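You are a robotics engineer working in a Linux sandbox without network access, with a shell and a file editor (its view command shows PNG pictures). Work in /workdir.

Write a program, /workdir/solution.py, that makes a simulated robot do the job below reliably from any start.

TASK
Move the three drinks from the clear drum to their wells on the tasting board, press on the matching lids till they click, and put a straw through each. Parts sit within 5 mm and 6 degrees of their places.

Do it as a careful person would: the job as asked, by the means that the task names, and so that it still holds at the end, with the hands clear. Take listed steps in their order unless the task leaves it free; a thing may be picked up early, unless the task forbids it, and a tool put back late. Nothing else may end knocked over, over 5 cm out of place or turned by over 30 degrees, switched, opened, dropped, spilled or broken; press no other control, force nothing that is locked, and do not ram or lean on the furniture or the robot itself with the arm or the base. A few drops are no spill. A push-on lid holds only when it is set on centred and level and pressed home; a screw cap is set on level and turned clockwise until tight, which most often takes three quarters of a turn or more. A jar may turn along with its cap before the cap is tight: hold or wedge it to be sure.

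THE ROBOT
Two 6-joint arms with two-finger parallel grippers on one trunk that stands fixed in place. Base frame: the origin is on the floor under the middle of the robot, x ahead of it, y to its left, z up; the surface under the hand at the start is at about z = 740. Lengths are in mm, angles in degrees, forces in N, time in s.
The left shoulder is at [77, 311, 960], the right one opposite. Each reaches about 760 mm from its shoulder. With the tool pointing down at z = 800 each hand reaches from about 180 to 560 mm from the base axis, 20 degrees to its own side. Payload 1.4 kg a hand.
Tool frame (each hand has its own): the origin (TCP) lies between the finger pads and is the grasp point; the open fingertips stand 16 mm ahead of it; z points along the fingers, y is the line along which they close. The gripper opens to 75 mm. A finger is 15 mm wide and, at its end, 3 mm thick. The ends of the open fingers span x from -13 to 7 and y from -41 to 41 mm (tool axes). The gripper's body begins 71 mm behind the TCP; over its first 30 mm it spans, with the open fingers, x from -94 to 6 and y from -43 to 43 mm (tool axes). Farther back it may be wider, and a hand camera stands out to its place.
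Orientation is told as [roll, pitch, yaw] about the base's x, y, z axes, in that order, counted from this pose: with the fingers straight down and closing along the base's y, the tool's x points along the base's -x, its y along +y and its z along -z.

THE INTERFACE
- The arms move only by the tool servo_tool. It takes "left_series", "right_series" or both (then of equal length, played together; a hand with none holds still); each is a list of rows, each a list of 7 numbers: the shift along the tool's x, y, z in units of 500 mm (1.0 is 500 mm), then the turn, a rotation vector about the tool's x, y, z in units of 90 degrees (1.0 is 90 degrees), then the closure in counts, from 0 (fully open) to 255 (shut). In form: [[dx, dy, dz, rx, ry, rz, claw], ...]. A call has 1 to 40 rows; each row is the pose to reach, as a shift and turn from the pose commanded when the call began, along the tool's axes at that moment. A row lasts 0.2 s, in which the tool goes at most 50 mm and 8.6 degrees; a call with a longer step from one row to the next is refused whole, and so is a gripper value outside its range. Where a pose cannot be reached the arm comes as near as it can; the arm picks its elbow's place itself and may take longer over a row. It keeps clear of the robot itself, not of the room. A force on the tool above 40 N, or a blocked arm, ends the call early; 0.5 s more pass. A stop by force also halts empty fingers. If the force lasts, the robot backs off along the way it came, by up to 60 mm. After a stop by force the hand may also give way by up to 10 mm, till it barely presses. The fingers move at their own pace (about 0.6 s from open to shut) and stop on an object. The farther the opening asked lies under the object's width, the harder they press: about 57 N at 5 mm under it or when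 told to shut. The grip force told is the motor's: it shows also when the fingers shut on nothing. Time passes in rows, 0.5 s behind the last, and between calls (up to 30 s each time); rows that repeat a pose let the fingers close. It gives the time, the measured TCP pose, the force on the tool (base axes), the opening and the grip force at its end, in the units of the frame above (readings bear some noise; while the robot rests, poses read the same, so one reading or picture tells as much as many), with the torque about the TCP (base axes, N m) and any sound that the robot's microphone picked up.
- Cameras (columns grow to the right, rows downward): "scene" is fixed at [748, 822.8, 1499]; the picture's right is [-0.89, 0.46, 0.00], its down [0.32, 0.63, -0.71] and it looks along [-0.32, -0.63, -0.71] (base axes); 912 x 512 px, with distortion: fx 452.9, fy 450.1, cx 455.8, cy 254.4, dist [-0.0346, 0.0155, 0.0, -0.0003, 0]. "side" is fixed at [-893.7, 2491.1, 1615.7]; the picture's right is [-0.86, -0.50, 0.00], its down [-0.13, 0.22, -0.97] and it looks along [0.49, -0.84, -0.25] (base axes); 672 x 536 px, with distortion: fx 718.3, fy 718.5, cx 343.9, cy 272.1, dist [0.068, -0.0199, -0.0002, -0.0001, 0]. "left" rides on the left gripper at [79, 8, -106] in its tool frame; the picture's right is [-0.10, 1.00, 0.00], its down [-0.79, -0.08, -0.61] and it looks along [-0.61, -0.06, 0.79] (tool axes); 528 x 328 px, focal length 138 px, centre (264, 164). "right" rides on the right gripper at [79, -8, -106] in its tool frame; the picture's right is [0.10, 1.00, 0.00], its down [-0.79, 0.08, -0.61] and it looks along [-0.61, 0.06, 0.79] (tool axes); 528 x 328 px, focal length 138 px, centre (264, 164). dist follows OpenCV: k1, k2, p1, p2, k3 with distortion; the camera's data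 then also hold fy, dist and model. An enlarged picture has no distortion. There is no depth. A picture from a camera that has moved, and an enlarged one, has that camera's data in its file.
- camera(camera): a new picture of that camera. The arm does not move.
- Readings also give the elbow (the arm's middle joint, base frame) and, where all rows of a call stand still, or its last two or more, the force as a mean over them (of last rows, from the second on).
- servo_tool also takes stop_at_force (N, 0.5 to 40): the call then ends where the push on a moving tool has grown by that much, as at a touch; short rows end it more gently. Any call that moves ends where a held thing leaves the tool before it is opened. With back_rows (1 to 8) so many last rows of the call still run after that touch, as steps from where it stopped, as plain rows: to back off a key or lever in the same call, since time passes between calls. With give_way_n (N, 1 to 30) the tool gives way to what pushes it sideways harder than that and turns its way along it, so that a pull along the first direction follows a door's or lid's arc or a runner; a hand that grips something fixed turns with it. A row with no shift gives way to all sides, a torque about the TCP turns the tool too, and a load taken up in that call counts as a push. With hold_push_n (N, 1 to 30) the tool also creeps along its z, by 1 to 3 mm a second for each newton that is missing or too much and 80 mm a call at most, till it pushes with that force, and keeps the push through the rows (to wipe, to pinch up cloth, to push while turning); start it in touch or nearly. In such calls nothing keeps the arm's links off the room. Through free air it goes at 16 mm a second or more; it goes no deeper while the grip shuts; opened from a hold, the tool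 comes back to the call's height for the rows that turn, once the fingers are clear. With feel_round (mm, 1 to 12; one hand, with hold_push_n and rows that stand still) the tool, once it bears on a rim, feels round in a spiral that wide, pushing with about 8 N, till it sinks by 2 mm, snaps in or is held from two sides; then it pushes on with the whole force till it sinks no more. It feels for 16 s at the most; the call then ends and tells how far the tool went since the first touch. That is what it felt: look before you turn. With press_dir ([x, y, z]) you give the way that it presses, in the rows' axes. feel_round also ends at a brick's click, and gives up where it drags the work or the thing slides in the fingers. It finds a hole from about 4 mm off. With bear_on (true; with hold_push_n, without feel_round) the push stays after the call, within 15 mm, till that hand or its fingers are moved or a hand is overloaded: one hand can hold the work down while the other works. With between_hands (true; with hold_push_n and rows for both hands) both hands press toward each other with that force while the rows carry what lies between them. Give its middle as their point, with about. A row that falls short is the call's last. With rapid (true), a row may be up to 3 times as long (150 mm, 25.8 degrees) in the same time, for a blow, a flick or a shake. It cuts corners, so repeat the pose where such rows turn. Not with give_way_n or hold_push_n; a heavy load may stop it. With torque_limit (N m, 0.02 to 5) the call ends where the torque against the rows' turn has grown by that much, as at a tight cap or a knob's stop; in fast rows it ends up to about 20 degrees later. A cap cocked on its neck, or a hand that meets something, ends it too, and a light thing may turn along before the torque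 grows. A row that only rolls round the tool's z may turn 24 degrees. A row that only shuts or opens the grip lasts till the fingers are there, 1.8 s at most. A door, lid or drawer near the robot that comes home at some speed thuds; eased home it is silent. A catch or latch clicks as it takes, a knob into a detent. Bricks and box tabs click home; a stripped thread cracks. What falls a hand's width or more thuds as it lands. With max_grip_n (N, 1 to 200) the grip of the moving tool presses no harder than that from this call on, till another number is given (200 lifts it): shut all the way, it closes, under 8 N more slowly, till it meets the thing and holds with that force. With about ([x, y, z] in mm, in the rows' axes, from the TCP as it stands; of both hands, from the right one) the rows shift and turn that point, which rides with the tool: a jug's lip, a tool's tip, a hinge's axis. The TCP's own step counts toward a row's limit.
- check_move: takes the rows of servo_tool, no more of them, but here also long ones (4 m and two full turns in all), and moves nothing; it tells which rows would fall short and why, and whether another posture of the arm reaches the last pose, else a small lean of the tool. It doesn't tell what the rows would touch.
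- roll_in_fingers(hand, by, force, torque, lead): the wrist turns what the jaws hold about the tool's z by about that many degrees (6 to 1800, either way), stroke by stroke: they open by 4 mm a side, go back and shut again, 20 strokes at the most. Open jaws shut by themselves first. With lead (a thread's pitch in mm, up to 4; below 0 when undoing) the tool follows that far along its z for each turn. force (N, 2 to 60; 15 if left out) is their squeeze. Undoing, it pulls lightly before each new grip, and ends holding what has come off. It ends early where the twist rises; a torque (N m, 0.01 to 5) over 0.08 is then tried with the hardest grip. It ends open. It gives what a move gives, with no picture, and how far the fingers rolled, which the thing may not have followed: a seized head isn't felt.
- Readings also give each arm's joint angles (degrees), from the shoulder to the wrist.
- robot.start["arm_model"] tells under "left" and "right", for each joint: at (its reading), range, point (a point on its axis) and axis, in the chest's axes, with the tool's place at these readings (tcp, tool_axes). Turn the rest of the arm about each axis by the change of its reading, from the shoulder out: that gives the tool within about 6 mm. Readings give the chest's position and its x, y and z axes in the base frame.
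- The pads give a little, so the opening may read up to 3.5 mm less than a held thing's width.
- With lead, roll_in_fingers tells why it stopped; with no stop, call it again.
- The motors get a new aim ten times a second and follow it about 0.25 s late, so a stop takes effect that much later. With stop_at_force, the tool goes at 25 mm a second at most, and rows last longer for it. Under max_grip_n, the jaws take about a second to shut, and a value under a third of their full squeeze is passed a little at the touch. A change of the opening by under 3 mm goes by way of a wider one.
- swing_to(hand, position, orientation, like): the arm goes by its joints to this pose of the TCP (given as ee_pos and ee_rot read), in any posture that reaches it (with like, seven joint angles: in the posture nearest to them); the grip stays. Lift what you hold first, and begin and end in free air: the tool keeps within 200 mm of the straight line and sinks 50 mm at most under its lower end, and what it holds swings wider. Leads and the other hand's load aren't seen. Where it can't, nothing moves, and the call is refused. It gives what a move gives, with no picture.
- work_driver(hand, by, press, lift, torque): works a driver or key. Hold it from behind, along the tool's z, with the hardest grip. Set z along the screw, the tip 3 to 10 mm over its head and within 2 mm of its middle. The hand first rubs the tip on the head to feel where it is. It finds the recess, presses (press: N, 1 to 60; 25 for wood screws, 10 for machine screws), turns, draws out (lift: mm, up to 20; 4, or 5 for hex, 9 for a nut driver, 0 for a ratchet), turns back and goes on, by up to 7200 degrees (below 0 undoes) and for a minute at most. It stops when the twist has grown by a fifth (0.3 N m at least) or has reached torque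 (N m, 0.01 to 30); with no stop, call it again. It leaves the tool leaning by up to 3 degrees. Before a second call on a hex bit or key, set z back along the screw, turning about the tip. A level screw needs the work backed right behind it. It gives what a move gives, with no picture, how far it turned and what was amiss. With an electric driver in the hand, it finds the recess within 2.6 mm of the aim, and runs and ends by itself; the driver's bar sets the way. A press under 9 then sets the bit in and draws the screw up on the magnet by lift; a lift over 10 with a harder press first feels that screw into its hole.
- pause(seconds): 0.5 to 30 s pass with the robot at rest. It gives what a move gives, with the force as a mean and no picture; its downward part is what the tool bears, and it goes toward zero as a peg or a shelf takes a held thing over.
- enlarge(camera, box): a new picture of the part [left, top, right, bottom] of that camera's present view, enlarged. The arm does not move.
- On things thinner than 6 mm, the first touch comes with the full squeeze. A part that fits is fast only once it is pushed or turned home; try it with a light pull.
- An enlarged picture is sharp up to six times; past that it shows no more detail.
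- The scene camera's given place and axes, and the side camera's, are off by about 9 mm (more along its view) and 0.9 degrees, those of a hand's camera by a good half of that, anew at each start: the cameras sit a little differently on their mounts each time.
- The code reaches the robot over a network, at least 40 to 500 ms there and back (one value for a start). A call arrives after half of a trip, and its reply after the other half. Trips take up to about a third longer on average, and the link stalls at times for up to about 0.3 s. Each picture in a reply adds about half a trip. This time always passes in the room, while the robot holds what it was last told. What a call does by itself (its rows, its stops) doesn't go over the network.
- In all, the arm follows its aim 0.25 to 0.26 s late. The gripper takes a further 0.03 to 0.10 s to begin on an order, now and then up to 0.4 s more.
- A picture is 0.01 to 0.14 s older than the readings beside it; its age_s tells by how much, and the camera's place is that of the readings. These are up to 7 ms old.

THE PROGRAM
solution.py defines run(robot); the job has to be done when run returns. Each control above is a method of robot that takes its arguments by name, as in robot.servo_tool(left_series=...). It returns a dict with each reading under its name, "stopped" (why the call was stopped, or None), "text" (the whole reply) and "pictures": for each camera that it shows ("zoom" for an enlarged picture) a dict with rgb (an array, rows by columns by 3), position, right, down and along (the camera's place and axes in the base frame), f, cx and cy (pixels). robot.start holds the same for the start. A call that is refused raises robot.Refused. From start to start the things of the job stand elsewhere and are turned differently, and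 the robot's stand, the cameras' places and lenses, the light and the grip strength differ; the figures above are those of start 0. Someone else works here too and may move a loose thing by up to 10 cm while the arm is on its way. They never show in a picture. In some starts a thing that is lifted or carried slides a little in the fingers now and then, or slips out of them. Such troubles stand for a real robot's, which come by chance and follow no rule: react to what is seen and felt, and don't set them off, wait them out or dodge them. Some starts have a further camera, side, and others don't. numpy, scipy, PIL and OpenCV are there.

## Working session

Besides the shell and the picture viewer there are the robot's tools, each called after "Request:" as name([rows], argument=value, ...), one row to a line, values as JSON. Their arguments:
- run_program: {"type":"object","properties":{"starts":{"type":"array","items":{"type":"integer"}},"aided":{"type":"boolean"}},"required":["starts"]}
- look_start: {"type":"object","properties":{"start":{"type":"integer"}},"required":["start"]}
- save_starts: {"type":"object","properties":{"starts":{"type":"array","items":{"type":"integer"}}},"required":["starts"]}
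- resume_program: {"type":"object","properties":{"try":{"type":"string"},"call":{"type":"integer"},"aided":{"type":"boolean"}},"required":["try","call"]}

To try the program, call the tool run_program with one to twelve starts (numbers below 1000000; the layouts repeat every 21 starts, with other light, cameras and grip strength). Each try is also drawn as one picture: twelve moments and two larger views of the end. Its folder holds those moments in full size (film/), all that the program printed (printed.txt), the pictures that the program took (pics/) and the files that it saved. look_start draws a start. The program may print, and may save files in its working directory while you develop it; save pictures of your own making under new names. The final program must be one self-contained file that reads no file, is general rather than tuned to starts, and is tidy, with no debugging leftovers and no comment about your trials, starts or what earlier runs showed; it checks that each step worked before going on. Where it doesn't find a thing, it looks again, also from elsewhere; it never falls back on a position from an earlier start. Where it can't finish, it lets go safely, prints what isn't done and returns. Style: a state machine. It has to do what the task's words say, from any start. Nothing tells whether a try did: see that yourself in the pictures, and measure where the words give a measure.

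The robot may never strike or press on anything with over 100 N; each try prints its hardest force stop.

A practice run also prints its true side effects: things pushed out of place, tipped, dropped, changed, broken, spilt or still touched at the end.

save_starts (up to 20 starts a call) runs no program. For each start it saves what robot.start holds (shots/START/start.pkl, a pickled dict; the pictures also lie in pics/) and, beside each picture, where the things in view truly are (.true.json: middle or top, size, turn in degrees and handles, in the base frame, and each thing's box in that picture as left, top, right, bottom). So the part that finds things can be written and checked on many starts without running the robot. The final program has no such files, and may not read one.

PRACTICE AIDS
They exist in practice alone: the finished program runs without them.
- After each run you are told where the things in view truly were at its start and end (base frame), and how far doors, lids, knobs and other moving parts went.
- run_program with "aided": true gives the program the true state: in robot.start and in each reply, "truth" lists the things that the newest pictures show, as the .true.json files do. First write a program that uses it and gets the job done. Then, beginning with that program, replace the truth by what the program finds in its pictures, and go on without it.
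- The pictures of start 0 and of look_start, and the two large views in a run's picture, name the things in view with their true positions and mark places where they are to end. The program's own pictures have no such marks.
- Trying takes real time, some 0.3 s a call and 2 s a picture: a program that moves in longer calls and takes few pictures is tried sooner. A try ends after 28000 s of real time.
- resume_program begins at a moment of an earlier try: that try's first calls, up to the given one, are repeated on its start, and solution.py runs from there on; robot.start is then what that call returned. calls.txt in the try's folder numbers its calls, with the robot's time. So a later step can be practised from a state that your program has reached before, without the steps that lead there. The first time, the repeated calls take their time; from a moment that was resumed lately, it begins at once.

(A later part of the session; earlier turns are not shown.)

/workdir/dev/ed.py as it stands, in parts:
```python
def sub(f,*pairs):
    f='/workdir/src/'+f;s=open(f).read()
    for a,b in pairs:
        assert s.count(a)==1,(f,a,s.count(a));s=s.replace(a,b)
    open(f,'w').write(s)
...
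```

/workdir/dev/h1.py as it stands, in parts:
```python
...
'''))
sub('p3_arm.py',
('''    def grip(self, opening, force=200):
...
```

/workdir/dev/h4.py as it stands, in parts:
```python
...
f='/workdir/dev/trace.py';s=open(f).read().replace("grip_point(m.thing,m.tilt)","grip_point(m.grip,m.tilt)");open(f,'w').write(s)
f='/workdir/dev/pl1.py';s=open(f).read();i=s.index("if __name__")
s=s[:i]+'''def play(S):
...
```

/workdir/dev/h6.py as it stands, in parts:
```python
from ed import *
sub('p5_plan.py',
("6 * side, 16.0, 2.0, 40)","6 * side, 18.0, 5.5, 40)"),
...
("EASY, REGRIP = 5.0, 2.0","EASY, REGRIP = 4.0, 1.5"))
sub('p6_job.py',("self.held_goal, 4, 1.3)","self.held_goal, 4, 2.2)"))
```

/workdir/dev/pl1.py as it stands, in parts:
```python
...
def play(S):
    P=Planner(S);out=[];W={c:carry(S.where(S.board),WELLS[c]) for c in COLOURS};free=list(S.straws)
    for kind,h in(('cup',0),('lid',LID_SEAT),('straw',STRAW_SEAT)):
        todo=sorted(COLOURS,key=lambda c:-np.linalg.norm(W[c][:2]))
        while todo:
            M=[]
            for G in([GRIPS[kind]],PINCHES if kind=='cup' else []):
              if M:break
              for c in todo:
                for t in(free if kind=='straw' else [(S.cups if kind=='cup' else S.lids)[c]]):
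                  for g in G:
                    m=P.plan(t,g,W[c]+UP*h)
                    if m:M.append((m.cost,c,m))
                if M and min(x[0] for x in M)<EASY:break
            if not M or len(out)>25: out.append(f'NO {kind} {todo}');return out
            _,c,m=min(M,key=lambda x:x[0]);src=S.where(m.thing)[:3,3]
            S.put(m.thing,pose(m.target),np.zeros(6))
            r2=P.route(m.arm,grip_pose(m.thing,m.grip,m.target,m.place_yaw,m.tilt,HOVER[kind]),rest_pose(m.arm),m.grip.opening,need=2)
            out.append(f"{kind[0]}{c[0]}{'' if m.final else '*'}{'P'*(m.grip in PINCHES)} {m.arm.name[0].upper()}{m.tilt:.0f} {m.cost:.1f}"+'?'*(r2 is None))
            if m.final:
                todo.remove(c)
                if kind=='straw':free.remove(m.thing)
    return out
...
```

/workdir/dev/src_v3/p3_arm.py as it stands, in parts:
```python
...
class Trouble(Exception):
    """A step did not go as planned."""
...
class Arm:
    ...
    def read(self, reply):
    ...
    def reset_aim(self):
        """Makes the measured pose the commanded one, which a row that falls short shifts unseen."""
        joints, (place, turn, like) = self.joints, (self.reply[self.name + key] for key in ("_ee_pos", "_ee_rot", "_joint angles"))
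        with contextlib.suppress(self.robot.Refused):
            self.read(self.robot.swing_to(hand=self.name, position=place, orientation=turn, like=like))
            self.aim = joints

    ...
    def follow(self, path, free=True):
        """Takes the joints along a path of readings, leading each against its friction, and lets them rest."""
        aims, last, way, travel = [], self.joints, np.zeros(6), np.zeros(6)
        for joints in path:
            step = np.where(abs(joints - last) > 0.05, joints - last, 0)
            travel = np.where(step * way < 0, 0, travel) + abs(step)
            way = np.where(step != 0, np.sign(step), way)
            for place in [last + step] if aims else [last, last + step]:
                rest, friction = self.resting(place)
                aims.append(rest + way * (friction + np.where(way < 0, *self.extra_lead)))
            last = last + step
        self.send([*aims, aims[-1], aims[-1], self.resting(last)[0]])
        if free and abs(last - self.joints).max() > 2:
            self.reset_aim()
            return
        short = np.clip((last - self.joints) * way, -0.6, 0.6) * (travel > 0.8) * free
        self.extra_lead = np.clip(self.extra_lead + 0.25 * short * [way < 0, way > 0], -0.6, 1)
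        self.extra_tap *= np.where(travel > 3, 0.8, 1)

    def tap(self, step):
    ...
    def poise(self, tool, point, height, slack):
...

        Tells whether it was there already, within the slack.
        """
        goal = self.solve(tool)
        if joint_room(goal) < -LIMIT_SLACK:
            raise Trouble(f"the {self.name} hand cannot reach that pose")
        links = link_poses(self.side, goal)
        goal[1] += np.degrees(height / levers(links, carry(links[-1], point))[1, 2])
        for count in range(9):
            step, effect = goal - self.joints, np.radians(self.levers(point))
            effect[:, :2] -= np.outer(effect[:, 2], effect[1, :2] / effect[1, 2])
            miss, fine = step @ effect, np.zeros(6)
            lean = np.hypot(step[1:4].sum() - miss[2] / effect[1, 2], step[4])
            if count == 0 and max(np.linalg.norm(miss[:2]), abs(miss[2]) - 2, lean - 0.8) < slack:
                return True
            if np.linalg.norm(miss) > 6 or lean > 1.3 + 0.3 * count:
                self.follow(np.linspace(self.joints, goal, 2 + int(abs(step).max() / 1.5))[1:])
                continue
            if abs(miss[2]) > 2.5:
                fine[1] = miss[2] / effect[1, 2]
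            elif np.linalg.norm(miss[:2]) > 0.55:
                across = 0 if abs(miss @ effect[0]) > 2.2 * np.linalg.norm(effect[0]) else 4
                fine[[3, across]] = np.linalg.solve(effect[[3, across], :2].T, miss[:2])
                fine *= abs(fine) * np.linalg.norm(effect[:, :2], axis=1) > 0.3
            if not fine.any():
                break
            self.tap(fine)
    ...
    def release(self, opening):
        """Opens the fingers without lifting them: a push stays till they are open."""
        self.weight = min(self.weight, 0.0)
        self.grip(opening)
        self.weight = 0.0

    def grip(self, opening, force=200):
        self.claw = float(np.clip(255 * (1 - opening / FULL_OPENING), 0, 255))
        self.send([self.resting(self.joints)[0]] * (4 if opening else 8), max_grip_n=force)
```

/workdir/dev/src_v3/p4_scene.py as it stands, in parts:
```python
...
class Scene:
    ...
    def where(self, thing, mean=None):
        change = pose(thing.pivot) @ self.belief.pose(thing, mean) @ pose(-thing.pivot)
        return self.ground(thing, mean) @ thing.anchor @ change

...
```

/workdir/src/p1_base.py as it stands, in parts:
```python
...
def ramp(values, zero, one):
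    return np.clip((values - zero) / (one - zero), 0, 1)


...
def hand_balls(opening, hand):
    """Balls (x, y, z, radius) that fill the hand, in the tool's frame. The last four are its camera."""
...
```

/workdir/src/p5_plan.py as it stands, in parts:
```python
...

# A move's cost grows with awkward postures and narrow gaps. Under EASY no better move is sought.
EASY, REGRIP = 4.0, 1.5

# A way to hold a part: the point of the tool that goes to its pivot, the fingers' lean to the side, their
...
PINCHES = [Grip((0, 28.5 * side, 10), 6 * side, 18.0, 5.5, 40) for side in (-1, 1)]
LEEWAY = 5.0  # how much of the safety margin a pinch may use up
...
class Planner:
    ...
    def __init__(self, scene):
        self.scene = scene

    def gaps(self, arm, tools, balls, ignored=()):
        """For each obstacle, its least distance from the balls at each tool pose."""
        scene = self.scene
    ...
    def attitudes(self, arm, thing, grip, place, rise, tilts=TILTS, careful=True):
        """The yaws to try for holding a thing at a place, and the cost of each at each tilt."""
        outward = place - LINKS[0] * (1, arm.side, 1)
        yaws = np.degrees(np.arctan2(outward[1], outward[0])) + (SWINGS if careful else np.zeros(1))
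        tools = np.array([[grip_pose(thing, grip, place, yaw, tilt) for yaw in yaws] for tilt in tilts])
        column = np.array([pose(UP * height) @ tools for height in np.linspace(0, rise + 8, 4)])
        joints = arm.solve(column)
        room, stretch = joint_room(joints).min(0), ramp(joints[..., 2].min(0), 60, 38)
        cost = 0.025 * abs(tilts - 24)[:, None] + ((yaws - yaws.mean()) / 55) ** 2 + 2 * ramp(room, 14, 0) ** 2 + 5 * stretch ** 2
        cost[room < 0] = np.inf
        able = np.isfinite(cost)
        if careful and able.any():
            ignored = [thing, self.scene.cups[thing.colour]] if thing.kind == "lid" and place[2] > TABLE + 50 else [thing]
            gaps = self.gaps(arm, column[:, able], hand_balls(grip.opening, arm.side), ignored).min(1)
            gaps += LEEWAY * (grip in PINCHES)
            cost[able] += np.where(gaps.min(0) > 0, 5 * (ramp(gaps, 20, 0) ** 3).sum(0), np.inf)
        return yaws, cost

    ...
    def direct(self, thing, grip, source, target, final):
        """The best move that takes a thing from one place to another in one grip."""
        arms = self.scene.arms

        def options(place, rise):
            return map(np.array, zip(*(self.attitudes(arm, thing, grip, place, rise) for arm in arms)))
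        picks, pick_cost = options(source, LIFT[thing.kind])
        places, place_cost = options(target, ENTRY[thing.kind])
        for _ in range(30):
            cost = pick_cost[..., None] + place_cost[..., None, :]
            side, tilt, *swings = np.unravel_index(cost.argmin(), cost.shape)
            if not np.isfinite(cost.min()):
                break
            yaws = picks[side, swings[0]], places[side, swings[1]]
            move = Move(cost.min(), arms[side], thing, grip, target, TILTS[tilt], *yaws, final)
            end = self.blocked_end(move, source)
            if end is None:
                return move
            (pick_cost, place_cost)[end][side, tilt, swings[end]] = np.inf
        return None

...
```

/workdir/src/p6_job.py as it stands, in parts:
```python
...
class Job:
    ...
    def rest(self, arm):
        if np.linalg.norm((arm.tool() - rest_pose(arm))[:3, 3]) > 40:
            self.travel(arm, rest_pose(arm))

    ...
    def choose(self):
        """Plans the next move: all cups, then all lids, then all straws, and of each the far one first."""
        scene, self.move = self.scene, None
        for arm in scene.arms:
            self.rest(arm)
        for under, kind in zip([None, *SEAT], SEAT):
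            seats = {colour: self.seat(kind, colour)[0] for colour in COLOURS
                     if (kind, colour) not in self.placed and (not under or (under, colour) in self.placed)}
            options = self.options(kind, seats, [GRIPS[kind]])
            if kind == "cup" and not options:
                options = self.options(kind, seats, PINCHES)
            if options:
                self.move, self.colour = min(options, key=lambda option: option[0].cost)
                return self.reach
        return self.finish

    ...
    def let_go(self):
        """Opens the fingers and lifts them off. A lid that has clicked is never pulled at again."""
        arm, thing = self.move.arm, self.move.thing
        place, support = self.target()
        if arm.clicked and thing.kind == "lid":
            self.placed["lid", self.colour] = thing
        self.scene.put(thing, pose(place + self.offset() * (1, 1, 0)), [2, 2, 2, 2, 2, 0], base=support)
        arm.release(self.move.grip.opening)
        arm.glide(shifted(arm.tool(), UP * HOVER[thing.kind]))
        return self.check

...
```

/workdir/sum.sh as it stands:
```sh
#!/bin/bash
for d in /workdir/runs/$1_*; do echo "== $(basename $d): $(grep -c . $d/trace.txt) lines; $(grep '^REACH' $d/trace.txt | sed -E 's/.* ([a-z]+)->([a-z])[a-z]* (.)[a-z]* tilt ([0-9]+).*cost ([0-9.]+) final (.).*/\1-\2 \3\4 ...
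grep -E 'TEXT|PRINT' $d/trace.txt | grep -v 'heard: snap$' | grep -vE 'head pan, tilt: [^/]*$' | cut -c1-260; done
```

Request:
run_program(starts=[4217,4210,4211,4212,4214,4215,4216,4219,4220,4203,4238,4259])

```text
start 4217: the program ran to its end; ended at 842 s after 499 calls; force stops 0; side effects: none; picture: runs/033_start4217/film.png
truly, at the start (base frame, mm): tasting board middle [550.0, -225.0, 755.0], turned -131.0 degrees; cola taster cup middle [557.0, 4.0, 783.0], turned -120.0 degrees; black steel straw middle [385.0, -364.0, 816.0], turned -135.0 degrees; orange taster cup middle [744.0, -44.0, 797.0], turned 135.0 degrees; black steel straw middle [354.0, -396.0, 816.0], turned -135.0 degrees; lime taster cup middle [701.0, 38.0, 797.0], turned -138.0 degrees; black steel straw middle [322.0, -428.0, 816.0], turned -135.0 degrees; red taster lid middle [444.0, -448.0, 750.0], turned -71.0 degrees; orange taster lid middle [452.0, -94.0, 750.0], turned 142.0 degrees; green taster lid middle [226.0, -389.0, 750.0], turned -109.0 degrees; tasting leaflet middle [727.0, -392.0, 873.0], turned -133.0 degrees
truly, at the end (base frame, mm): tasting board middle [550.0, -225.0, 755.0], turned -131.0 degrees; cola taster cup middle [612.0, -166.0, 791.0], turned -139.0 degrees; black steel straw middle [557.0, -231.0, 822.0], turned -116.0 degrees; orange taster cup middle [557.0, -231.0, 791.0], turned 122.0 degrees; black steel straw middle [611.0, -166.0, 822.0], turned -90.0 degrees; lime taster cup middle [499.0, -294.0, 791.0], turned 166.0 degrees; black steel straw middle [499.0, -295.0, 822.0], turned -107.0 degrees; red taster lid middle [612.0, -166.0, 839.0], turned -75.0 degrees; orange taster lid middle [557.0, -231.0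, 839.0], turned 130.0 degrees; green taster lid middle [499.0, -294.0, 839.0], turned -25.0 degrees
Done: three drinks in their wells, with lids and straws.

start 4210: the program ran to its end; ended at 685 s after 436 calls; force stops 0; side effects: none; picture: runs/033_start4210/film.png
truly, at the start (base frame, mm): tasting board middle [370.0, 31.0, 755.0], turned 179.0 degrees; cola taster cup middle [211.0, 248.0, 783.0], turned -43.0 degrees; black steel straw middle [380.0, -135.0, 816.0], turned -90.0 degrees; orange taster cup middle [477.0, 292.0, 783.0], turned -39.0 degrees; black steel straw middle [380.0, -180.0, 816.0], turned -90.0 degrees; lime taster cup middle [337.0, 449.0, 797.0], turned -40.0 degrees; black steel straw middle [380.0, -225.0, 816.0], turned -90.0 degrees; red taster lid middle [297.0, -368.0, 750.0], turned -34.0 degrees; orange taster lid middle [279.0, -130.0, 750.0], turned 27.0 degrees; green taster lid middle [451.0, -178.0, 750.0], turned -93.0 degrees
truly, at the end (base frame, mm): tasting board middle [370.0, 31.0, 755.0], turned 179.0 degrees; cola taster cup middle [454.0, 20.0, 791.0], turned -58.0 degrees; black steel straw middle [453.0, 20.0, 822.0], turned -73.0 degrees; orange taster cup middle [371.0, 21.0, 791.0], turned -41.0 degrees; black steel straw middle [283.0, 22.0, 822.0], turned -53.0 degrees; lime taster cup middle [284.0, 23.0, 791.0], turned -134.0 degrees; black steel straw middle [369.0, 21.0, 822.0], turned -57.0 degrees; red taster lid middle [454.0, 20.0, 839.0], turned 63.0 degrees; orange taster lid middle [371.0, 21.0, 839.0], turned 23.0 degrees; green taster lid middle [284.0, 23.0, 839.0], turned -93.0 degrees
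Done: three drinks in their wells, with lids and straws.

start 4211: the program ran to its end; ended at 585 s after 458 calls; force stops 0; side effects: none; picture: runs/033_start4211/film.png
truly, at the start (base frame, mm): tasting board middle [437.0, 60.0, 755.0], turned 172.0 degrees; cola taster cup middle [411.0, 368.0, 797.0], turned -47.0 degrees; black steel straw middle [480.0, -85.0, 816.0], turned -90.0 degrees; orange taster cup middle [517.0, 580.0, 783.0], turned -158.0 degrees; black steel straw middle [480.0, -130.0, 816.0], turned -90.0 degrees; lime taster cup middle [371.0, 232.0, 783.0], turned -60.0 degrees; black steel straw middle [480.0, -175.0, 816.0], turned -90.0 degrees; red taster lid middle [361.0, -241.0, 750.0], turned -15.0 degrees; orange taster lid middle [525.0, -268.0, 750.0], turned -127.0 degrees; green taster lid middle [595.0, -115.0, 750.0], turned -26.0 degrees
truly, at the end (base frame, mm): tasting board middle [437.0, 60.0, 755.0], turned 172.0 degrees; cola taster cup middle [519.0, 39.0, 791.0], turned -50.0 degrees; black steel straw middle [519.0, 39.0, 822.0], turned -75.0 degrees; orange taster cup middle [435.0, 53.0, 791.0], turned 109.0 degrees; black steel straw middle [350.0, 63.0, 822.0], turned -57.0 degrees; lime taster cup middle [351.0, 63.0, 791.0], turned -86.0 degrees; black steel straw middle [435.0, 54.0, 822.0], turned -62.0 degrees; red taster lid middle [519.0, 39.0, 839.0], turned 11.0 degrees; orange taster lid middle [435.0, 53.0, 839.0], turned -86.0 degrees; green taster lid middle [351.0, 63.0, 839.0], turned -18.0 degrees
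Done: three drinks in their wells, with lids and straws.

start 4212: the program ran to its end; ended at 524 s after 388 calls; force stops 0; side effects: none; picture: runs/033_start4212/film.png
truly, at the start (base frame, mm): tasting board middle [435.0, 165.0, 755.0], turned -169.0 degrees; cola taster cup middle [329.0, 334.0, 783.0], turned -156.0 degrees; black steel straw middle [480.0, -85.0, 816.0], turned -90.0 degrees; orange taster cup middle [501.0, 485.0, 797.0], turned 97.0 degrees; black steel straw middle [480.0, -130.0, 816.0], turned -90.0 degrees; lime taster cup middle [440.0, 390.0, 797.0], turned -87.0 degrees; black steel straw middle [480.0, -175.0, 816.0], turned -90.0 degrees; red taster lid middle [347.0, 24.0, 750.0], turned -21.0 degrees; orange taster lid middle [332.0, -86.0, 750.0], turned 92.0 degrees; green taster lid middle [585.0, 33.0, 750.0], turned -3.0 degrees
truly, at the end (base frame, mm): tasting board middle [435.0, 165.0, 755.0], turned -169.0 degrees; cola taster cup middle [520.0, 173.0, 791.0], turned 168.0 degrees; black steel straw middle [520.0, 174.0, 822.0], turned -63.0 degrees; orange taster cup middle [436.0, 157.0, 791.0], turned 40.0 degrees; black steel straw middle [437.0, 158.0, 822.0], turned -65.0 degrees; lime taster cup middle [353.0, 141.0, 791.0], turned -117.0 degrees; black steel straw middle [353.0, 141.0, 822.0], turned -49.0 degrees; red taster lid middle [520.0, 173.0, 839.0], turned 8.0 degrees; orange taster lid middle [436.0, 157.0, 839.0], turned 127.0 degrees; green taster lid middle [353.0, 141.0, 839.0], turned -17.0 degrees
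Done: three drinks in their wells, with lids and straws.

start 4214: the program ran to its end; ended at 511 s after 406 calls; force stops 0; side effects: none; picture: runs/033_start4214/film.png
truly, at the start (base frame, mm): tasting board middle [472.0, 183.0, 755.0], turned 0.0 degrees; cola taster cup middle [367.0, 295.0, 783.0], turned -29.0 degrees; black steel straw middle [480.0, -85.0, 816.0], turned -90.0 degrees; orange taster cup middle [526.0, 450.0, 797.0], turned -86.0 degrees; black steel straw middle [480.0, -130.0, 816.0], turned -90.0 degrees; lime taster cup middle [558.0, 302.0, 783.0], turned 43.0 degrees; black steel straw middle [480.0, -175.0, 816.0], turned -90.0 degrees; red taster lid middle [562.0, -120.0, 750.0], turned 67.0 degrees; orange taster lid middle [546.0, 24.0, 750.0], turned 154.0 degrees; green taster lid middle [427.0, 68.0, 750.0], turned -102.0 degrees
truly, at the end (base frame, mm): tasting board middle [472.0, 183.0, 755.0], turned 0.0 degrees; cola taster cup middle [386.0, 191.0, 791.0], turned -58.0 degrees; black steel straw middle [556.0, 193.0, 822.0], turned -58.0 degrees; orange taster cup middle [470.0, 193.0, 791.0], turned -107.0 degrees; black steel straw middle [471.0, 193.0, 822.0], turned -59.0 degrees; lime taster cup middle [555.0, 193.0, 791.0], turned 68.0 degrees; black steel straw middle [386.0, 191.0, 822.0], turned -61.0 degrees; red taster lid middle [386.0, 191.0, 839.0], turned 53.0 degrees; orange taster lid middle [470.0, 193.0, 839.0], turned 169.0 degrees; green taster lid middle [555.0, 193.0, 839.0], turned -81.0 degrees
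Done: three drinks in their wells, with lids and straws.

start 4215: the program ran to its end; ended at 601 s after 403 calls; force stops 0; side effects: none; picture: runs/033_start4215/film.png
truly, at the start (base frame, mm): tasting board middle [354.0, 67.0, 755.0], turned 90.0 degrees; cola taster cup middle [241.0, 212.0, 783.0], turned -67.0 degrees; black steel straw middle [380.0, -135.0, 816.0], turned -90.0 degrees; orange taster cup middle [384.0, 348.0, 797.0], turned 99.0 degrees; black steel straw middle [380.0, -180.0, 816.0], turned -90.0 degrees; lime taster cup middle [301.0, 402.0, 797.0], turned -176.0 degrees; black steel straw middle [380.0, -225.0, 816.0], turned -90.0 degrees; red taster lid middle [242.0, -44.0, 750.0], turned -156.0 degrees; orange taster lid middle [470.0, -147.0, 750.0], turned 98.0 degrees; green taster lid middle [356.0, -312.0, 750.0], turned -136.0 degrees; tasting leaflet middle [571.0, 139.0, 873.0], turned -101.0 degrees
truly, at the end (base frame, mm): tasting board middle [354.0, 67.0, 755.0], turned 90.0 degrees; cola taster cup middle [345.0, -19.0, 791.0], turned -59.0 degrees; black steel straw middle [344.0, 152.0, 822.0], turned -65.0 degrees; orange taster cup middle [344.0, 68.0, 791.0], turned 102.0 degrees; black steel straw middle [346.0, -18.0, 822.0], turned -65.0 degrees; lime taster cup middle [343.0, 152.0, 791.0], turned 133.0 degrees; black steel straw middle [345.0, 68.0, 822.0], turned -50.0 degrees; red taster lid middle [345.0, -19.0, 839.0], turned 171.0 degrees; orange taster lid middle [344.0, 68.0, 839.0], turned 91.0 degrees; green taster lid middle [343.0, 152.0, 839.0], turned -74.0 degrees; tasting leaflet middle [571.0, 139.0, 873.0], turned -101.0 degrees
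Done: three drinks in their wells, with lids and straws.

start 4216: the program ran to its end; ended at 702 s after 444 calls; force stops 0; side effects: none; picture: runs/033_start4216/film.png
truly, at the start (base frame, mm): tasting board middle [313.0, 112.0, 755.0], turned -168.0 degrees; cola taster cup middle [358.0, 254.0, 797.0], turned 95.0 degrees; black steel straw middle [380.0, -185.0, 816.0], turned -90.0 degrees; orange taster cup middle [425.0, 372.0, 797.0], turned 74.0 degrees; black steel straw middle [380.0, -230.0, 816.0], turned -90.0 degrees; lime taster cup middle [255.0, 316.0, 797.0], turned 145.0 degrees; black steel straw middle [380.0, -275.0, 816.0], turned -90.0 degrees; red taster lid middle [283.0, -345.0, 750.0], turned -57.0 degrees; orange taster lid middle [391.0, -31.0, 750.0], turned 150.0 degrees; green taster lid middle [245.0, -110.0, 750.0], turned 166.0 degrees; tasting leaflet middle [611.0, 56.0, 873.0], turned -96.0 degrees
truly, at the end (base frame, mm): tasting board middle [313.0, 113.0, 755.0], turned -168.0 degrees; cola taster cup middle [397.0, 121.0, 791.0], turned 140.0 degrees; black steel straw middle [231.0, 88.0, 822.0], turned -41.0 degrees; orange taster cup middle [315.0, 105.0, 791.0], turned 11.0 degrees; black steel straw middle [314.0, 104.0, 822.0], turned -44.0 degrees; lime taster cup middle [231.0, 87.0, 791.0], turned 109.0 degrees; black steel straw middle [397.0, 121.0, 822.0], turned -44.0 degrees; red taster lid middle [397.0, 121.0, 839.0], turned 58.0 degrees; orange taster lid middle [315.0, 105.0, 839.0], turned 169.0 degrees; green taster lid middle [231.0, 87.0, 839.0], turned -173.0 degrees
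Done: three drinks in their wells, with lids and straws.

start 4219: the program ran to its end; ended at 718 s after 489 calls; force stops 0; side effects: none; picture: runs/033_start4219/film.png
truly, at the start (base frame, mm): tasting board middle [527.0, 88.0, 755.0], turned 85.0 degrees; cola taster cup middle [459.0, 430.0, 797.0], turned -118.0 degrees; black steel straw middle [480.0, -135.0, 816.0], turned -90.0 degrees; orange taster cup middle [341.0, 250.0, 783.0], turned -24.0 degrees; black steel straw middle [480.0, -180.0, 816.0], turned -90.0 degrees; lime taster cup middle [352.0, 396.0, 797.0], turned 145.0 degrees; black steel straw middle [480.0, -225.0, 816.0], turned -90.0 degrees; red taster lid middle [376.0, -153.0, 750.0], turned -136.0 degrees; orange taster lid middle [342.0, 58.0, 750.0], turned -33.0 degrees; green taster lid middle [432.0, -318.0, 750.0], turned 167.0 degrees
truly, at the end (base frame, mm): tasting board middle [526.0, 88.0, 755.0], turned 85.0 degrees; cola taster cup middle [509.0, 4.0, 791.0], turned 175.0 degrees; black steel straw middle [525.0, 173.0, 822.0], turned -59.0 degrees; orange taster cup middle [517.0, 90.0, 791.0], turned -64.0 degrees; black steel straw middle [516.0, 91.0, 822.0], turned -67.0 degrees; lime taster cup middle [524.0, 173.0, 791.0], turned 112.0 degrees; black steel straw middle [508.0, 3.0, 822.0], turned -66.0 degrees; red taster lid middle [509.0, 4.0, 839.0], turned -114.0 degrees; orange taster lid middle [517.0, 90.0, 839.0], turned -16.0 degrees; green taster lid middle [524.0, 173.0, 839.0], turned -117.0 degrees
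Done: three drinks in their wells, with lids and straws.

start 4220: the program ran to its end; ended at 1335 s after 1059 calls; force stops 0; side effects: none; picture: runs/033_start4220/film.png
truly, at the start (base frame, mm): tasting board middle [476.0, 152.0, 755.0], turned 178.0 degrees; cola taster cup middle [297.0, 285.0, 783.0], turned -14.0 degrees; black steel straw middle [480.0, -85.0, 816.0], turned -90.0 degrees; orange taster cup middle [521.0, 569.0, 784.0], turned 140.0 degrees; black steel straw middle [480.0, -130.0, 816.0], turned -90.0 degrees; lime taster cup middle [380.0, 466.0, 797.0], turned 101.0 degrees; black steel straw middle [480.0, -175.0, 816.0], turned -90.0 degrees; red taster lid middle [398.0, -215.0, 750.0], turned -114.0 degrees; orange taster lid middle [542.0, -87.0, 750.0], turned 170.0 degrees; green taster lid middle [370.0, -13.0, 750.0], turned 17.0 degrees
truly, at the end (base frame, mm): tasting board middle [476.0, 152.0, 755.0], turned 178.0 degrees; cola taster cup middle [560.0, 142.0, 791.0], turned -14.0 degrees; black steel straw middle [560.0, 141.0, 822.0], turned -65.0 degrees; orange taster cup middle [524.0, 569.0, 783.0], turned 136.0 degrees; black steel straw middle [480.0, -130.0, 816.0], turned -90.0 degrees; lime taster cup middle [390.0, 145.0, 791.0], turned 48.0 degrees; black steel straw middle [390.0, 145.0, 822.0], turned -53.0 degrees; red taster lid middle [560.0, 142.0, 839.0], turned -62.0 degrees; orange taster lid middle [542.0, -87.0, 750.0], turned 170.0 degrees; green taster lid middle [390.0, 145.0, 839.0], turned 35.0 degrees
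grasp: the fingers missed the orange cup
grasp: the left hand does not settle
grasp: the fingers missed the orange cup
grasp: the fingers missed the orange cup
grasp: the left hand does not settle
grasp: the left hand does not settle
Not done: the orange drink's cup, the orange drink's lid, the orange drink's straw.

start 4203: the program ran to its end; ended at 559 s after 430 calls; force stops 0; side effects: none; picture: runs/033_start4203/film.png
truly, at the start (base frame, mm): tasting board middle [576.0, -283.0, 755.0], turned 42.0 degrees; cola taster cup middle [761.0, 95.0, 797.0], turned 123.0 degrees; black steel straw middle [385.0, -364.0, 816.0], turned -135.0 degrees; orange taster cup middle [537.0, 37.0, 783.0], turned 12.0 degrees; black steel straw middle [354.0, -396.0, 816.0], turned -135.0 degrees; lime taster cup middle [491.0, -47.0, 783.0], turned 125.0 degrees; black steel straw middle [322.0, -428.0, 816.0], turned -135.0 degrees; red taster lid middle [274.0, -379.0, 750.0], turned -108.0 degrees; orange taster lid middle [382.0, -285.0, 750.0], turned 135.0 degrees; green taster lid middle [229.0, -493.0, 750.0], turned -71.0 degrees
truly, at the end (base frame, mm): tasting board middle [575.0, -283.0, 755.0], turned 42.0 degrees; cola taster cup middle [505.0, -333.0, 791.0], turned 120.0 degrees; black steel straw middle [504.0, -334.0, 822.0], turned -129.0 degrees; orange taster cup middle [568.0, -276.0, 791.0], turned -20.0 degrees; black steel straw middle [567.0, -276.0, 822.0], turned -113.0 degrees; lime taster cup middle [631.0, -219.0, 791.0], turned 102.0 degrees; black steel straw middle [631.0, -218.0, 822.0], turned -100.0 degrees; red taster lid middle [505.0, -333.0, 839.0], turned -27.0 degrees; orange taster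 lid middle [568.0, -276.0, 839.0], turned 174.0 degrees; green taster lid middle [631.0, -219.0, 839.0], turned 25.0 degrees
Done: three drinks in their wells, with lids and straws.

start 4238: the program ran to its end; ended at 721 s after 510 calls; force stops 0; side effects: none; picture: runs/033_start4238/film.png
truly, at the start (base frame, mm): tasting board middle [550.0, -225.0, 755.0], turned -131.0 degrees; cola taster cup middle [557.0, 4.0, 783.0], turned -120.0 degrees; black steel straw middle [385.0, -364.0, 816.0], turned -135.0 degrees; orange taster cup middle [744.0, -44.0, 797.0], turned 135.0 degrees; black steel straw middle [354.0, -396.0, 816.0], turned -135.0 degrees; lime taster cup middle [701.0, 38.0, 797.0], turned -138.0 degrees; black steel straw middle [322.0, -428.0, 816.0], turned -135.0 degrees; red taster lid middle [444.0, -448.0, 750.0], turned -71.0 degrees; orange taster lid middle [452.0, -94.0, 750.0], turned 142.0 degrees; green taster lid middle [226.0, -389.0, 750.0], turned -109.0 degrees
truly, at the end (base frame, mm): tasting board middle [550.0, -225.0, 755.0], turned -131.0 degrees; cola taster cup middle [612.0, -167.0, 791.0], turned -138.0 degrees; black steel straw middle [554.0, -231.0, 822.0], turned -116.0 degrees; orange taster cup middle [555.0, -231.0, 791.0], turned 118.0 degrees; black steel straw middle [612.0, -166.0, 822.0], turned -89.0 degrees; lime taster cup middle [500.0, -294.0, 791.0], turned 166.0 degrees; black steel straw middle [501.0, -293.0, 822.0], turned -107.0 degrees; red taster lid middle [612.0, -167.0, 839.0], turned -75.0 degrees; orange taster lid middle [555.0, -231.0, 839.0], turned 122.0 degrees; green taster lid middle [500.0, -294.0, 839.0], turned -25.0 degrees
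Done: three drinks in their wells, with lids and straws.

start 4259: the program ran to its end; ended at 760 s after 469 calls; force stops 0; side effects: none; picture: runs/033_start4259/film.png
truly, at the start (base frame, mm): tasting board middle [550.0, -225.0, 755.0], turned -131.0 degrees; cola taster cup middle [557.0, 4.0, 783.0], turned -120.0 degrees; black steel straw middle [385.0, -364.0, 816.0], turned -135.0 degrees; orange taster cup middle [744.0, -44.0, 797.0], turned 135.0 degrees; black steel straw middle [354.0, -396.0, 816.0], turned -135.0 degrees; lime taster cup middle [701.0, 38.0, 797.0], turned -138.0 degrees; black steel straw middle [322.0, -428.0, 816.0], turned -135.0 degrees; red taster lid middle [444.0, -448.0, 750.0], turned -71.0 degrees; orange taster lid middle [452.0, -94.0, 750.0], turned 142.0 degrees; green taster lid middle [226.0, -389.0, 750.0], turned -109.0 degrees
truly, at the end (base frame, mm): tasting board middle [550.0, -225.0, 755.0], turned -131.0 degrees; cola taster cup middle [611.0, -167.0, 791.0], turned -137.0 degrees; black steel straw middle [554.0, -230.0, 822.0], turned -115.0 degrees; orange taster cup middle [555.0, -230.0, 791.0], turned 122.0 degrees; black steel straw middle [612.0, -167.0, 822.0], turned -89.0 degrees; lime taster cup middle [500.0, -294.0, 791.0], turned 165.0 degrees; black steel straw middle [500.0, -293.0, 822.0], turned -107.0 degrees; red taster lid middle [611.0, -167.0, 839.0], turned -74.0 degrees; orange taster lid middle [555.0, -230.0, 839.0], turned 122.0 degrees; green taster lid middle [500.0, -294.0, 839.0], turned -27.0 degrees
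Done: three drinks in their wells, with lids and straws.
```

```bash
cd /workdir && ./sum.sh 033 | grep == | cut -c1-190; grep -A1 'peak' runs/033_start4220/trace.txt | head -30 | grep -v '^--'; sed -n '/REACH.*orange cup/,/^RECOVER/p' runs/033_start4220/trace.txt | cut -c1-150 | head -64
```

```text
== 033_start4203: 490 lines; cg r36 0.6|co r36 0.6|cr l72 6.2*|cr r24 0.5|lg r30 2.4|lo r42 2.7|lr r48 3.9|sg r42 1.1|so r30 0.3|sr r24 0.0|
== 033_start4210: 480 lines; cr l6 3.8|co l18 0.9|cg l24 0.3|lr r24 1.7|lo r24 1.3|lg r0 2.9|sr l30 0.3|so r24 0.0|sg r24 0.0|
== 033_start4211: 472 lines; cr l24 0.5|cg l24 0.0|co l18 8.3|lr r30 1.8|lo r24 1.2|lg r30 1.8|sr l42 0.9|so r36 0.6|sg r24 0.0|
== 033_start4212: 460 lines; cr l24 0.1|co l36 1.0|cg l24 0.6|lr l24 1.2|lo l24 1.2|lg l36 1.9|sr l36 0.8|so l48 1.2|sg r36 0.7|
== 033_start4214: 466 lines; cg l24 0.7|co l42 1.7|cr l24 0.2|lg l24 1.2|lo l30 1.5|lr r42 4.6|sg l42 0.9|so l48 1.2|sr l54 1.5|
== 033_start4215: 467 lines; cg l24 0.0|co l24 1.0|cr l18 0.6|lg r30 1.5|lo r24 1.8|lr r24 1.4|sg l30 0.4|so r24 0.1|sr r24 0.0|
== 033_start4216: 473 lines; cr l42 3.1|cg l24 0.4|co l42 5.1|lr r24 2.5|lo r24 1.2|lg l24 1.4|sr r36 0.9|so r30 0.3|sg r24 0.0|
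== 033_start4217: 524 lines; cr r36 0.6|cg l66 3.6*|cg r24 0.0|co r66 10.8|lr r36 2.3|lo r24 1.3|lo r24 1.2|lg r12 2.9|sr r48 1.3|so r36 0.6|sg r24 0.0|
== 033_start4219: 516 lines; cg l24 0.0|co l24 0.3|cr l24 0.1|lo l24 1.2|lr l24 1.2|lg r24 4.7*|lg l24 1.0|sg l42 1.2|so l54 1.5|sr r42 0.9|
== 033_start4220: 724 lines; cr l24 0.1|cg l24 0.0|co l36 5.9|co l36 6.3|co l36 6.0|co l36 6.0|co l36 5.8|co l36 5.4|lr l42 2.2|lg l24 1.3|sr l42 0.9|sg r42 0.9|
== 033_start4238: 531 lines; cr r36 0.7|cg l66 3.6*|cg r24 0.0|co r66 11.2|lr r36 2.3|lo r24 1.4|lg r6 4.0|sr r48 1.3|so r36 0.6|sg r24 0.0|
== 033_start4259: 506 lines; cr r36 0.6|cg l66 3.6*|cg r24 0.0|co r66 11.1|lr r36 2.4|lo r24 1.3|lg r12 2.8|sr r48 1.3|so r36 0.6|sg r24 0.0|
   peak board [486. 144. 740.] 174 2.9
     seen [True, True, True, True, True, True, True]
   peak block [ 482. -140.  740.] -90.0 4.7
     seen [None, True, True, True, True, True, True]
   peak green lid [370. -20. 740.] 0 4.6
     seen [None, True, True, True, True, True, None]
   peak red lid [ 398. -224.  740.] 0 6.3
     seen [None, True, True, True, True, True, None]
   peak orange lid [542. -96. 740.] 0 1.3
     seen [None, True, None, None, None, True, None]
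   peak leaflet [654.  56. 740.] 3 5.4
   peak drum [450. 432. 740.] 0 4.3
   peak lime cup [386. 460. 740.] 0 2.0
     seen [True, True, True, True, True, None, True]
   peak cola cup [298. 276. 740.] 0 2.2
     seen [True, True, False, True, True, None, None]
   peak orange cup [518. 556. 740.] 0 1.3
     seen [True, None, False, True, None, True, True]
   peak orange cup [518. 560. 740.] 0 1.2
     seen [True, True, None, True, True]
   peak orange cup [514. 556. 740.] 0 1.1
     seen [True, True, None, True, True]
   peak orange cup [514. 556. 740.] 0 1.1
     seen [True, True, None, True, True]
   peak orange cup [514. 556. 740.] 0 1.1
     seen [True, True, None, True, True]
REACH call 135 t 147.1 orange cup->orange left tilt 36.0 yaws -22 -22 cost 5.9 final True
  136 reset_aim  grip-part [-278.3 -272.7  231. ] w 74.9
  137 travel left [519.1 561.5 860.8] grip-part [-0.8 -1.2 41.5] w 74.9
  139 look left: red lid False 0.19 0.35 0 n49 (4 ok)
  139 look scene:  (5 ok)
GRASP call 139 t 159.2 
  140 look left: orange cup True 0.49 0.69 2 n111  
  141 glide  grip-part [-0.6 -0.4 31. ] w 74.9
  142 look left: orange cup True 0.47 0.67 2 n111  
  143 glide  grip-part [-0.6 -0.5  1.6] w 74.9
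  144 look left: orange cup True 0.47 0.73 8 n113  
  153 poise False grip-part [-0.5 -1.2  1.3] w 74.9
  154 look left: orange cup True 0.46 0.79 9 n112  
  163 poise False grip-part [-0.8 -0.7  1.6] w 74.9
  164 look left: orange cup True 0.46 0.79 5 n112  
  173 poise False grip-part [-1.2 -1.1  1.2] w 74.9
  174 look left: orange cup True 0.47 0.81 5 n112  
  183 poise False grip-part [-0.4 -1.2  1.7] w 74.9
  184 look left: orange cup True 0.46 0.81 4 n112  
  184 poise True grip-part [-1.1 -1.   1.5] w 74.9
  185 grip 0 grip-part [-2.1 -4.5  1.5] w 64.7
PRINT grasp: the fingers missed the orange cup
   trouble pics 186 187
RECOVER call 187 t 213.0 
REACH call 215 t 235.2 orange cup->orange left tilt 36.0 yaws -22 -22 cost 6.3 final True
  216 reset_aim  grip-part [-280.4 -272.5  231.9] w 74.9
  217 travel left [519.5 560.2 858.2] grip-part [-1.6 -2.1 39.4] w 74.9
  219 look left: red lid False 0.26 0.38 1 n47 (4 ok)
  219 look scene:  (5 ok)
GRASP call 219 t 248.4 
  220 look left: orange cup True 0.47 0.81 2 n111  
  221 glide  grip-part [-0.2 -1.5 35.7] w 74.9
  222 look left: orange cup True 0.47 0.86 5 n111  
  224 reset_aim  grip-part [ 0.8 -3.3 33.3] w 74.9
  224 glide  grip-part [ 0.8 -3.3 33.3] w 74.9
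  225 look left: orange cup True 0.45 0.83 8 n111  
  227 reset_aim  grip-part [ 0.8 -2.4 34.5] w 74.9
  229 reset_aim  grip-part [ 0.8 -2.5 34. ] w 74.9
  231 reset_aim  grip-part [ 0.9 -2.6 33.8] w 74.9
  233 reset_aim  grip-part [ 0.9 -2.8 33.8] w 74.9
  235 reset_aim  grip-part [ 1.2 -2.5 33.9] w 74.9
  237 reset_aim  grip-part [ 0.8 -2.5 34.1] w 74.9
  239 reset_aim  grip-part [ 0.8 -2.5 34. ] w 74.9
  241 reset_aim  grip-part [ 0.8 -2.4 33.7] w 74.9
  243 reset_aim  grip-part [ 1.  -2.3 33.9] w 74.9
  243 poise False grip-part [ 1.  -2.3 33.9] w 74.9
  244 look left: orange cup True 0.48 0.89 3 n112  
  246 reset_aim  grip-part [ 0.3 -2.7 33.5] w 74.9
  248 reset_aim  grip-part [ 0.5 -3.1 33.7] w 74.9
  250 reset_aim  grip-part [ 0.5 -3.1 33.5] w 74.9
  252 reset_aim  grip-part [ 0.6 -2.9 33.6] w 74.9
  254 reset_aim  grip-part [ 0.5 -3.  33.6] w 74.9
  256 reset_aim  grip-part [ 0.4 -3.  33.4] w 74.9
  258 reset_aim  grip-part [ 0.3 -2.9 33.3] w 74.9
  260 reset_aim  grip-part [ 0.4 -2.9 33.5] w 74.9
  262 reset_aim  grip-part [ 0.5 -3.  34. ] w 74.9
  262 poise False grip-part [ 0.5 -3.  34. ] w 74.9
  263 look left: orange cup True 0.47 0.87 2 n112  
  265 reset_aim  grip-part [ 0.1 -2.8 33.7] w 74.9
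  267 reset_aim  grip-part [ 0.1 -2.6 33.7] w 74.9
  269 reset_aim  grip-part [ 0.2 -2.6 33.7] w 74.9
  271 reset_aim  grip-part [ 0.2 -2.6 33.7] w 74.9
  273 reset_aim  grip-part [ 0.4 -3.  33.6] w 74.9
  275 reset_aim  grip-part [ 0.2 -2.5 33.7] w 74.9
```

```bash
cd /workdir/dev && cat > h7.py <<'EOF'
from ed import *
sub('p5_plan.py',
('''# A move's cost grows with awkward postures and narrow gaps. Under EASY no better move is sought.
EASY, REGRIP = 4.0, 1.5
''','''# A move's cost grows with awkward postures and narrow gaps. Under EASY no better move is sought. The others are
# added for setting a part down on the way, for a pinch, and for a pick like one that has failed.
EASY, REGRIP, PINCH, FAILED = 4.0, 1.5, 6.0, 3.0
'''),
('''        self.scene = scene

''','''        self.scene = scene
        self.failed = []  # the moves whose pick has not worked

'''),
('''            gaps = self.gaps(arm, column[:, able], hand_balls(grip.opening, arm.side), ignored).min(1)
            gaps += LEEWAY * (grip in PINCHES)
            cost[able] += np.where(gaps.min(0) > 0, 5 * (ramp(gaps, 20, 0) ** 3).sum(0), np.inf)
''','''            balls = np.unique(np.vstack([hand_balls(opening, arm.side) for opening in (grip.opening, grip.width + 4)]), axis=0)
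            gaps = self.gaps(arm, column[:, able], balls, ignored).min(1)
            crowding = 5 * (np.maximum(1 - gaps / 20, 0) ** 3).sum(0)
            cost[able] += np.where(gaps.min(0) > -LEEWAY * (grip in PINCHES), crowding, np.inf)
'''),
('''        for _ in range(30):
            cost = pick_cost[..., None] + place_cost[..., None, :]
''','''        for move in self.failed:
            if (move.thing, move.grip) == (thing, grip):
                side = arms.index(move.arm)
                pick_cost[side] += FAILED * ramp(abs(picks[side] - move.pick_yaw), 39, 0)
        for _ in range(30):
            cost = pick_cost[..., None] + place_cost[..., None, :] + PINCH * (grip in PINCHES)
'''))
sub('p6_job.py',
('''            if kind == "cup" and not options:
                options = self.options(kind, seats, PINCHES)
''','''            if kind == "cup" and all(move.cost > PINCH for move, _ in options):
                options += self.options(kind, seats, PINCHES)
'''),
('''        arm.release(self.move.grip.opening)
        self.rest(arm)
''','''        self.planner.failed.append(self.move)
        arm.release(self.move.grip.opening)
        self.rest(arm)
'''))
sub('p3_arm.py',
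('''        """Takes the joints along a path of readings, leading each against its friction, and lets them rest."""
''','''        """Takes the joints along a path of readings, leading each against its friction, and lets them rest.

        Tells whether they have arrived. A free path is one on which the tool is not meant to touch anything.
        """
'''),
('''        if free and abs(last - self.joints).max() > 2:
            self.reset_aim()
            return
        short = np.clip((last - self.joints) * way, -0.6, 0.6) * (travel > 0.8) * free
        self.extra_lead = np.clip(self.extra_lead + 0.25 * short * [way < 0, way > 0], -0.6, 1)
        self.extra_tap *= np.where(travel > 3, 0.8, 1)
''','''        arrived = abs(last - self.joints).max() <= 2
        short = np.clip((last - self.joints) * way, -0.6, 0.6) * (travel > 0.8) * (free and arrived)
        self.extra_lead = np.clip(self.extra_lead + 0.25 * short * [way < 0, way > 0], -0.6, 1)
        self.extra_tap *= np.where(travel > 3, 0.8, 1)
        if free and not arrived:
            self.reset_aim()
        return arrived
'''),
('''        for count in range(9):
            step, effect''','''        held_up = 0
        for count in range(9):
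            step, effect'''),
('''                self.follow(np.linspace(self.joints, goal, 2 + int(abs(step).max() / 1.5))[1:])
                continue
''','''                held_up += not self.follow(np.linspace(self.joints, goal, 2 + int(abs(step).max() / 1.5))[1:])
                if held_up > 2:
                    raise Trouble(f"the {self.name} hand is held up")
                continue
'''))
f='/workdir/dev/pl1.py';s=open(f).read().replace("if M:break","if any(x[0]<=PINCH for x in M):break");open(f,'w').write(s)
EOF
python3 h7.py && cd .. && ./build.sh && export OMP_NUM_THREADS=1 OPENBLAS_NUM_THREADS=1; (python3 dev/pl1.py 0 1 2 3 4 5 6 7 8 9 10 > /tmp/p1.txt &); python3 dev/pl1.py 11 12 13 14 15 16 17 18 19 20; sleep 30; cat /tmp/p1.txt; for f in runs/0{25,26,27,29,32,33}*/trace.txt; do awk -v f=$f '/reset_aim/{n++; if(n==3)print f, $1; next}{n=0}' $f; done | awk '{print $1}' | uniq -c
```

```text
1687 solution.py
11 cr L24 0.5 | cg L24 0.0 | coP L30 6.8 | lr R36 1.8 | lo R24 1.2 | lg R30 1.8 | sr L42 0.9 | so R36 0.6 | sg R24 0.1 21
12 cr L24 0.1 | co L36 0.8 | cg L24 0.8 | lr L24 1.2 | lo L24 1.2 | lg L36 1.9 | sr L42 0.9 | so L48 1.2 | sg R36 0.9 4
13 cg L42 1.4 | co L24 0.2 | cr L42 1.5 | lg L42 2.1 | lr L36 1.8 | lo* R24 5.1 | lo L24 1.2 | sg L54 1.8 | so L60 2.1 | sr R66 2.1 15
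14 cg L24 0.7 | co L42 1.6 | cr L24 0.2 | lg L24 1.2 | lo L30 1.5 | lr R42 4.5 | sg L42 0.9 | so L48 1.2 | sr L54 1.5 11
15 cg L24 0.0 | co L30 1.1 | cr L18 0.4 | lg R30 1.5 | lo R24 1.7 | lr L24 1.2 | sg L36 0.6 | so R24 0.1 | sr R24 0.0 5
16 cr L42 3.6 | cg L24 0.3 | co L42 3.3 | lr R30 2.5 | lo R24 1.2 | lg L24 1.2 | sr R42 0.9 | so R30 0.3 | sg R24 0.0 10
17 cr R36 0.6 | cg* L66 3.6 | cg R24 0.0 | coP R66 20.7 | lr R36 2.3 | lo R24 1.2 | lg R12 2.6 | sr R48 1.3 | so R30 0.6 | sg R24 0.0 22
18 cr L30 0.3 | co L24 0.7 | cg L24 1.6 | lo L24 1.3 | lg R24 1.2 | lr* R24 5.5 | lr L30 1.5 | sr L48 1.2 | so R48 1.4 | sg R36 0.6 68
19 cg L24 0.0 | co L24 0.2 | cr L30 0.4 | lo L24 1.2 | lr L30 1.5 | lg* R24 5.1 | lg L24 1.2 | sg L48 1.2 | so R54 1.5 | sr R42 0.9 23
20 cr L24 0.1 | cg L24 0.0 | coP L42 7.9 | lr L42 2.1 | lg L24 1.2 | lo* R18 10.9 | lo L24 1.2 | sr L42 0.9 | so L48 1.2 | sg R42 1.0 39
0 cr L30 0.4 | cg L24 0.0 | coP L30 6.8 | lo L24 1.3 | lg L24 1.2 | lr* R42 7.2 | lr L30 1.5 | sr L42 0.9 | so L48 1.2 | sg R48 1.4 48
1 cr L36 0.8 | co L24 0.0 | cg L24 0.0 | lo L24 1.2 | lg L24 1.2 | lr* R48 7.3 | lr L24 1.2 | sr L36 0.6 | so L42 0.9 | sg L48 1.2 23
2 cr L30 0.3 | cg L24 0.0 | co L24 0.1 | lr L30 1.5 | lo L24 1.2 | lg* R24 5.1 | lg L24 1.2 | sr L48 1.2 | sg L54 1.5 | so R60 1.9 16
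3 cg R36 0.6 | co R36 0.7 | cr* L72 5.8 | cr R18 0.5 | lg R36 2.5 | lo R42 2.6 | lr R42 3.5 | sg R48 1.3 | so R36 0.6 | sr R24 0.0 7
4 cr L24 0.1 | co L24 0.6 | cg L30 1.2 | lo L42 2.1 | lg L30 1.5 | lr* R30 5.7 | lr L24 1.2 | sr L48 1.2 | so L54 1.5 | sg R42 0.9 28
5 cr L24 0.4 | co L24 0.0 | cg L24 0.6 | lr R42 2.3 | lo L24 1.2 | lg R30 1.6 | sr L42 0.9 | so L48 1.2 | sg R48 1.3 4
6 cr L36 0.7 | co L24 0.1 | cg L24 0.2 | lo L30 1.5 | lg R24 1.2 | lr* R24 6.2 | lr L36 1.8 | sr L54 1.7 | so R42 1.1 | sg R30 0.3 26
7 cg L24 0.1 | cr L24 0.0 | co L6 2.1 | lg R24 1.7 | lr R30 1.7 | lo L24 1.2 | sg R24 0.0 | sr L42 0.9 | so R30 0.6 4
8 cg L24 0.0 | co L24 0.5 | cr L24 0.0 | lg L24 1.2 | lo L24 1.2 | lr R36 1.9 | sg L36 0.6 | so L42 0.9 | sr L48 1.2 4
9 cr L24 0.2 | co L18 3.6 | cg L24 0.1 | lr R42 2.1 | lo R30 2.3 | lg R30 1.7 | sr L48 1.2 | so R48 1.2 | sg R48 1.3 4
10 cr L18 1.2 | co L18 1.1 | cg L24 0.3 | lr R24 1.4 | lo L24 1.2 | lg R0 2.9 | sr L36 0.6 | so R24 0.0 | sg R24 0.0 5
     16 runs/033_start4220/trace.txt
```

```bash
cd /workdir && cat dev/hooks.py | head -30; grep -n 'trouble pics' runs/033_start4220/trace.txt | head -3; python3 dev/pic.py 033_start4220:186,187,140,184
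```

```text
import pickle,sys,time,glob
from PIL import Image
np.set_printoptions(precision=1,suppress=True,linewidth=190)
NOTES=[]
def _note(s,view,thing,outline,edges,inl,score,share,surprise): NOTES.append((view,thing,edges,inl,score,share,surprise,outline.scale))
Scene.note=_note
def draw(view,k=2):
    im=cv2.resize(np.clip(view.rgb*view.camera.white,0,255).astype(np.uint8),None,fx=k,fy=k,interpolation=cv2.INTER_CUBIC)
    for v,t,E,inl,sc,sh,su,scale in NOTES:
        if v is view:
            for p,g in zip(E,inl):cv2.circle(im,(int(p[0]*k),int(p[1]*k)),1,(0,0,255) if g else (255,0,255),-1)
            cv2.putText(im,f'{sc:.2f} {sh:.2f} {su:.0f}',tuple((E.min(0)*k).astype(int).tolist()),0,.45,(0,120,255),1)
    return im
def stack(ims,cols,out='/workdir/pics/a.png'):
    h=max(i.shape[0] for i in ims);w=max(i.shape[1] for i in ims);ims=[np.pad(i,((0,h-i.shape[0]),(0,w-i.shape[1]),(0,0))) for i in ims]
    ims+=[ims[0]*0]*(-len(ims)%cols);Image.fromarray(np.vstack([np.hstack(ims[i:i+cols]) for i in range(0,len(ims),cols)])).save(out)
147:   trouble pics 186 187
264:   trouble pics 377 378
307:   trouble pics 477 478
```

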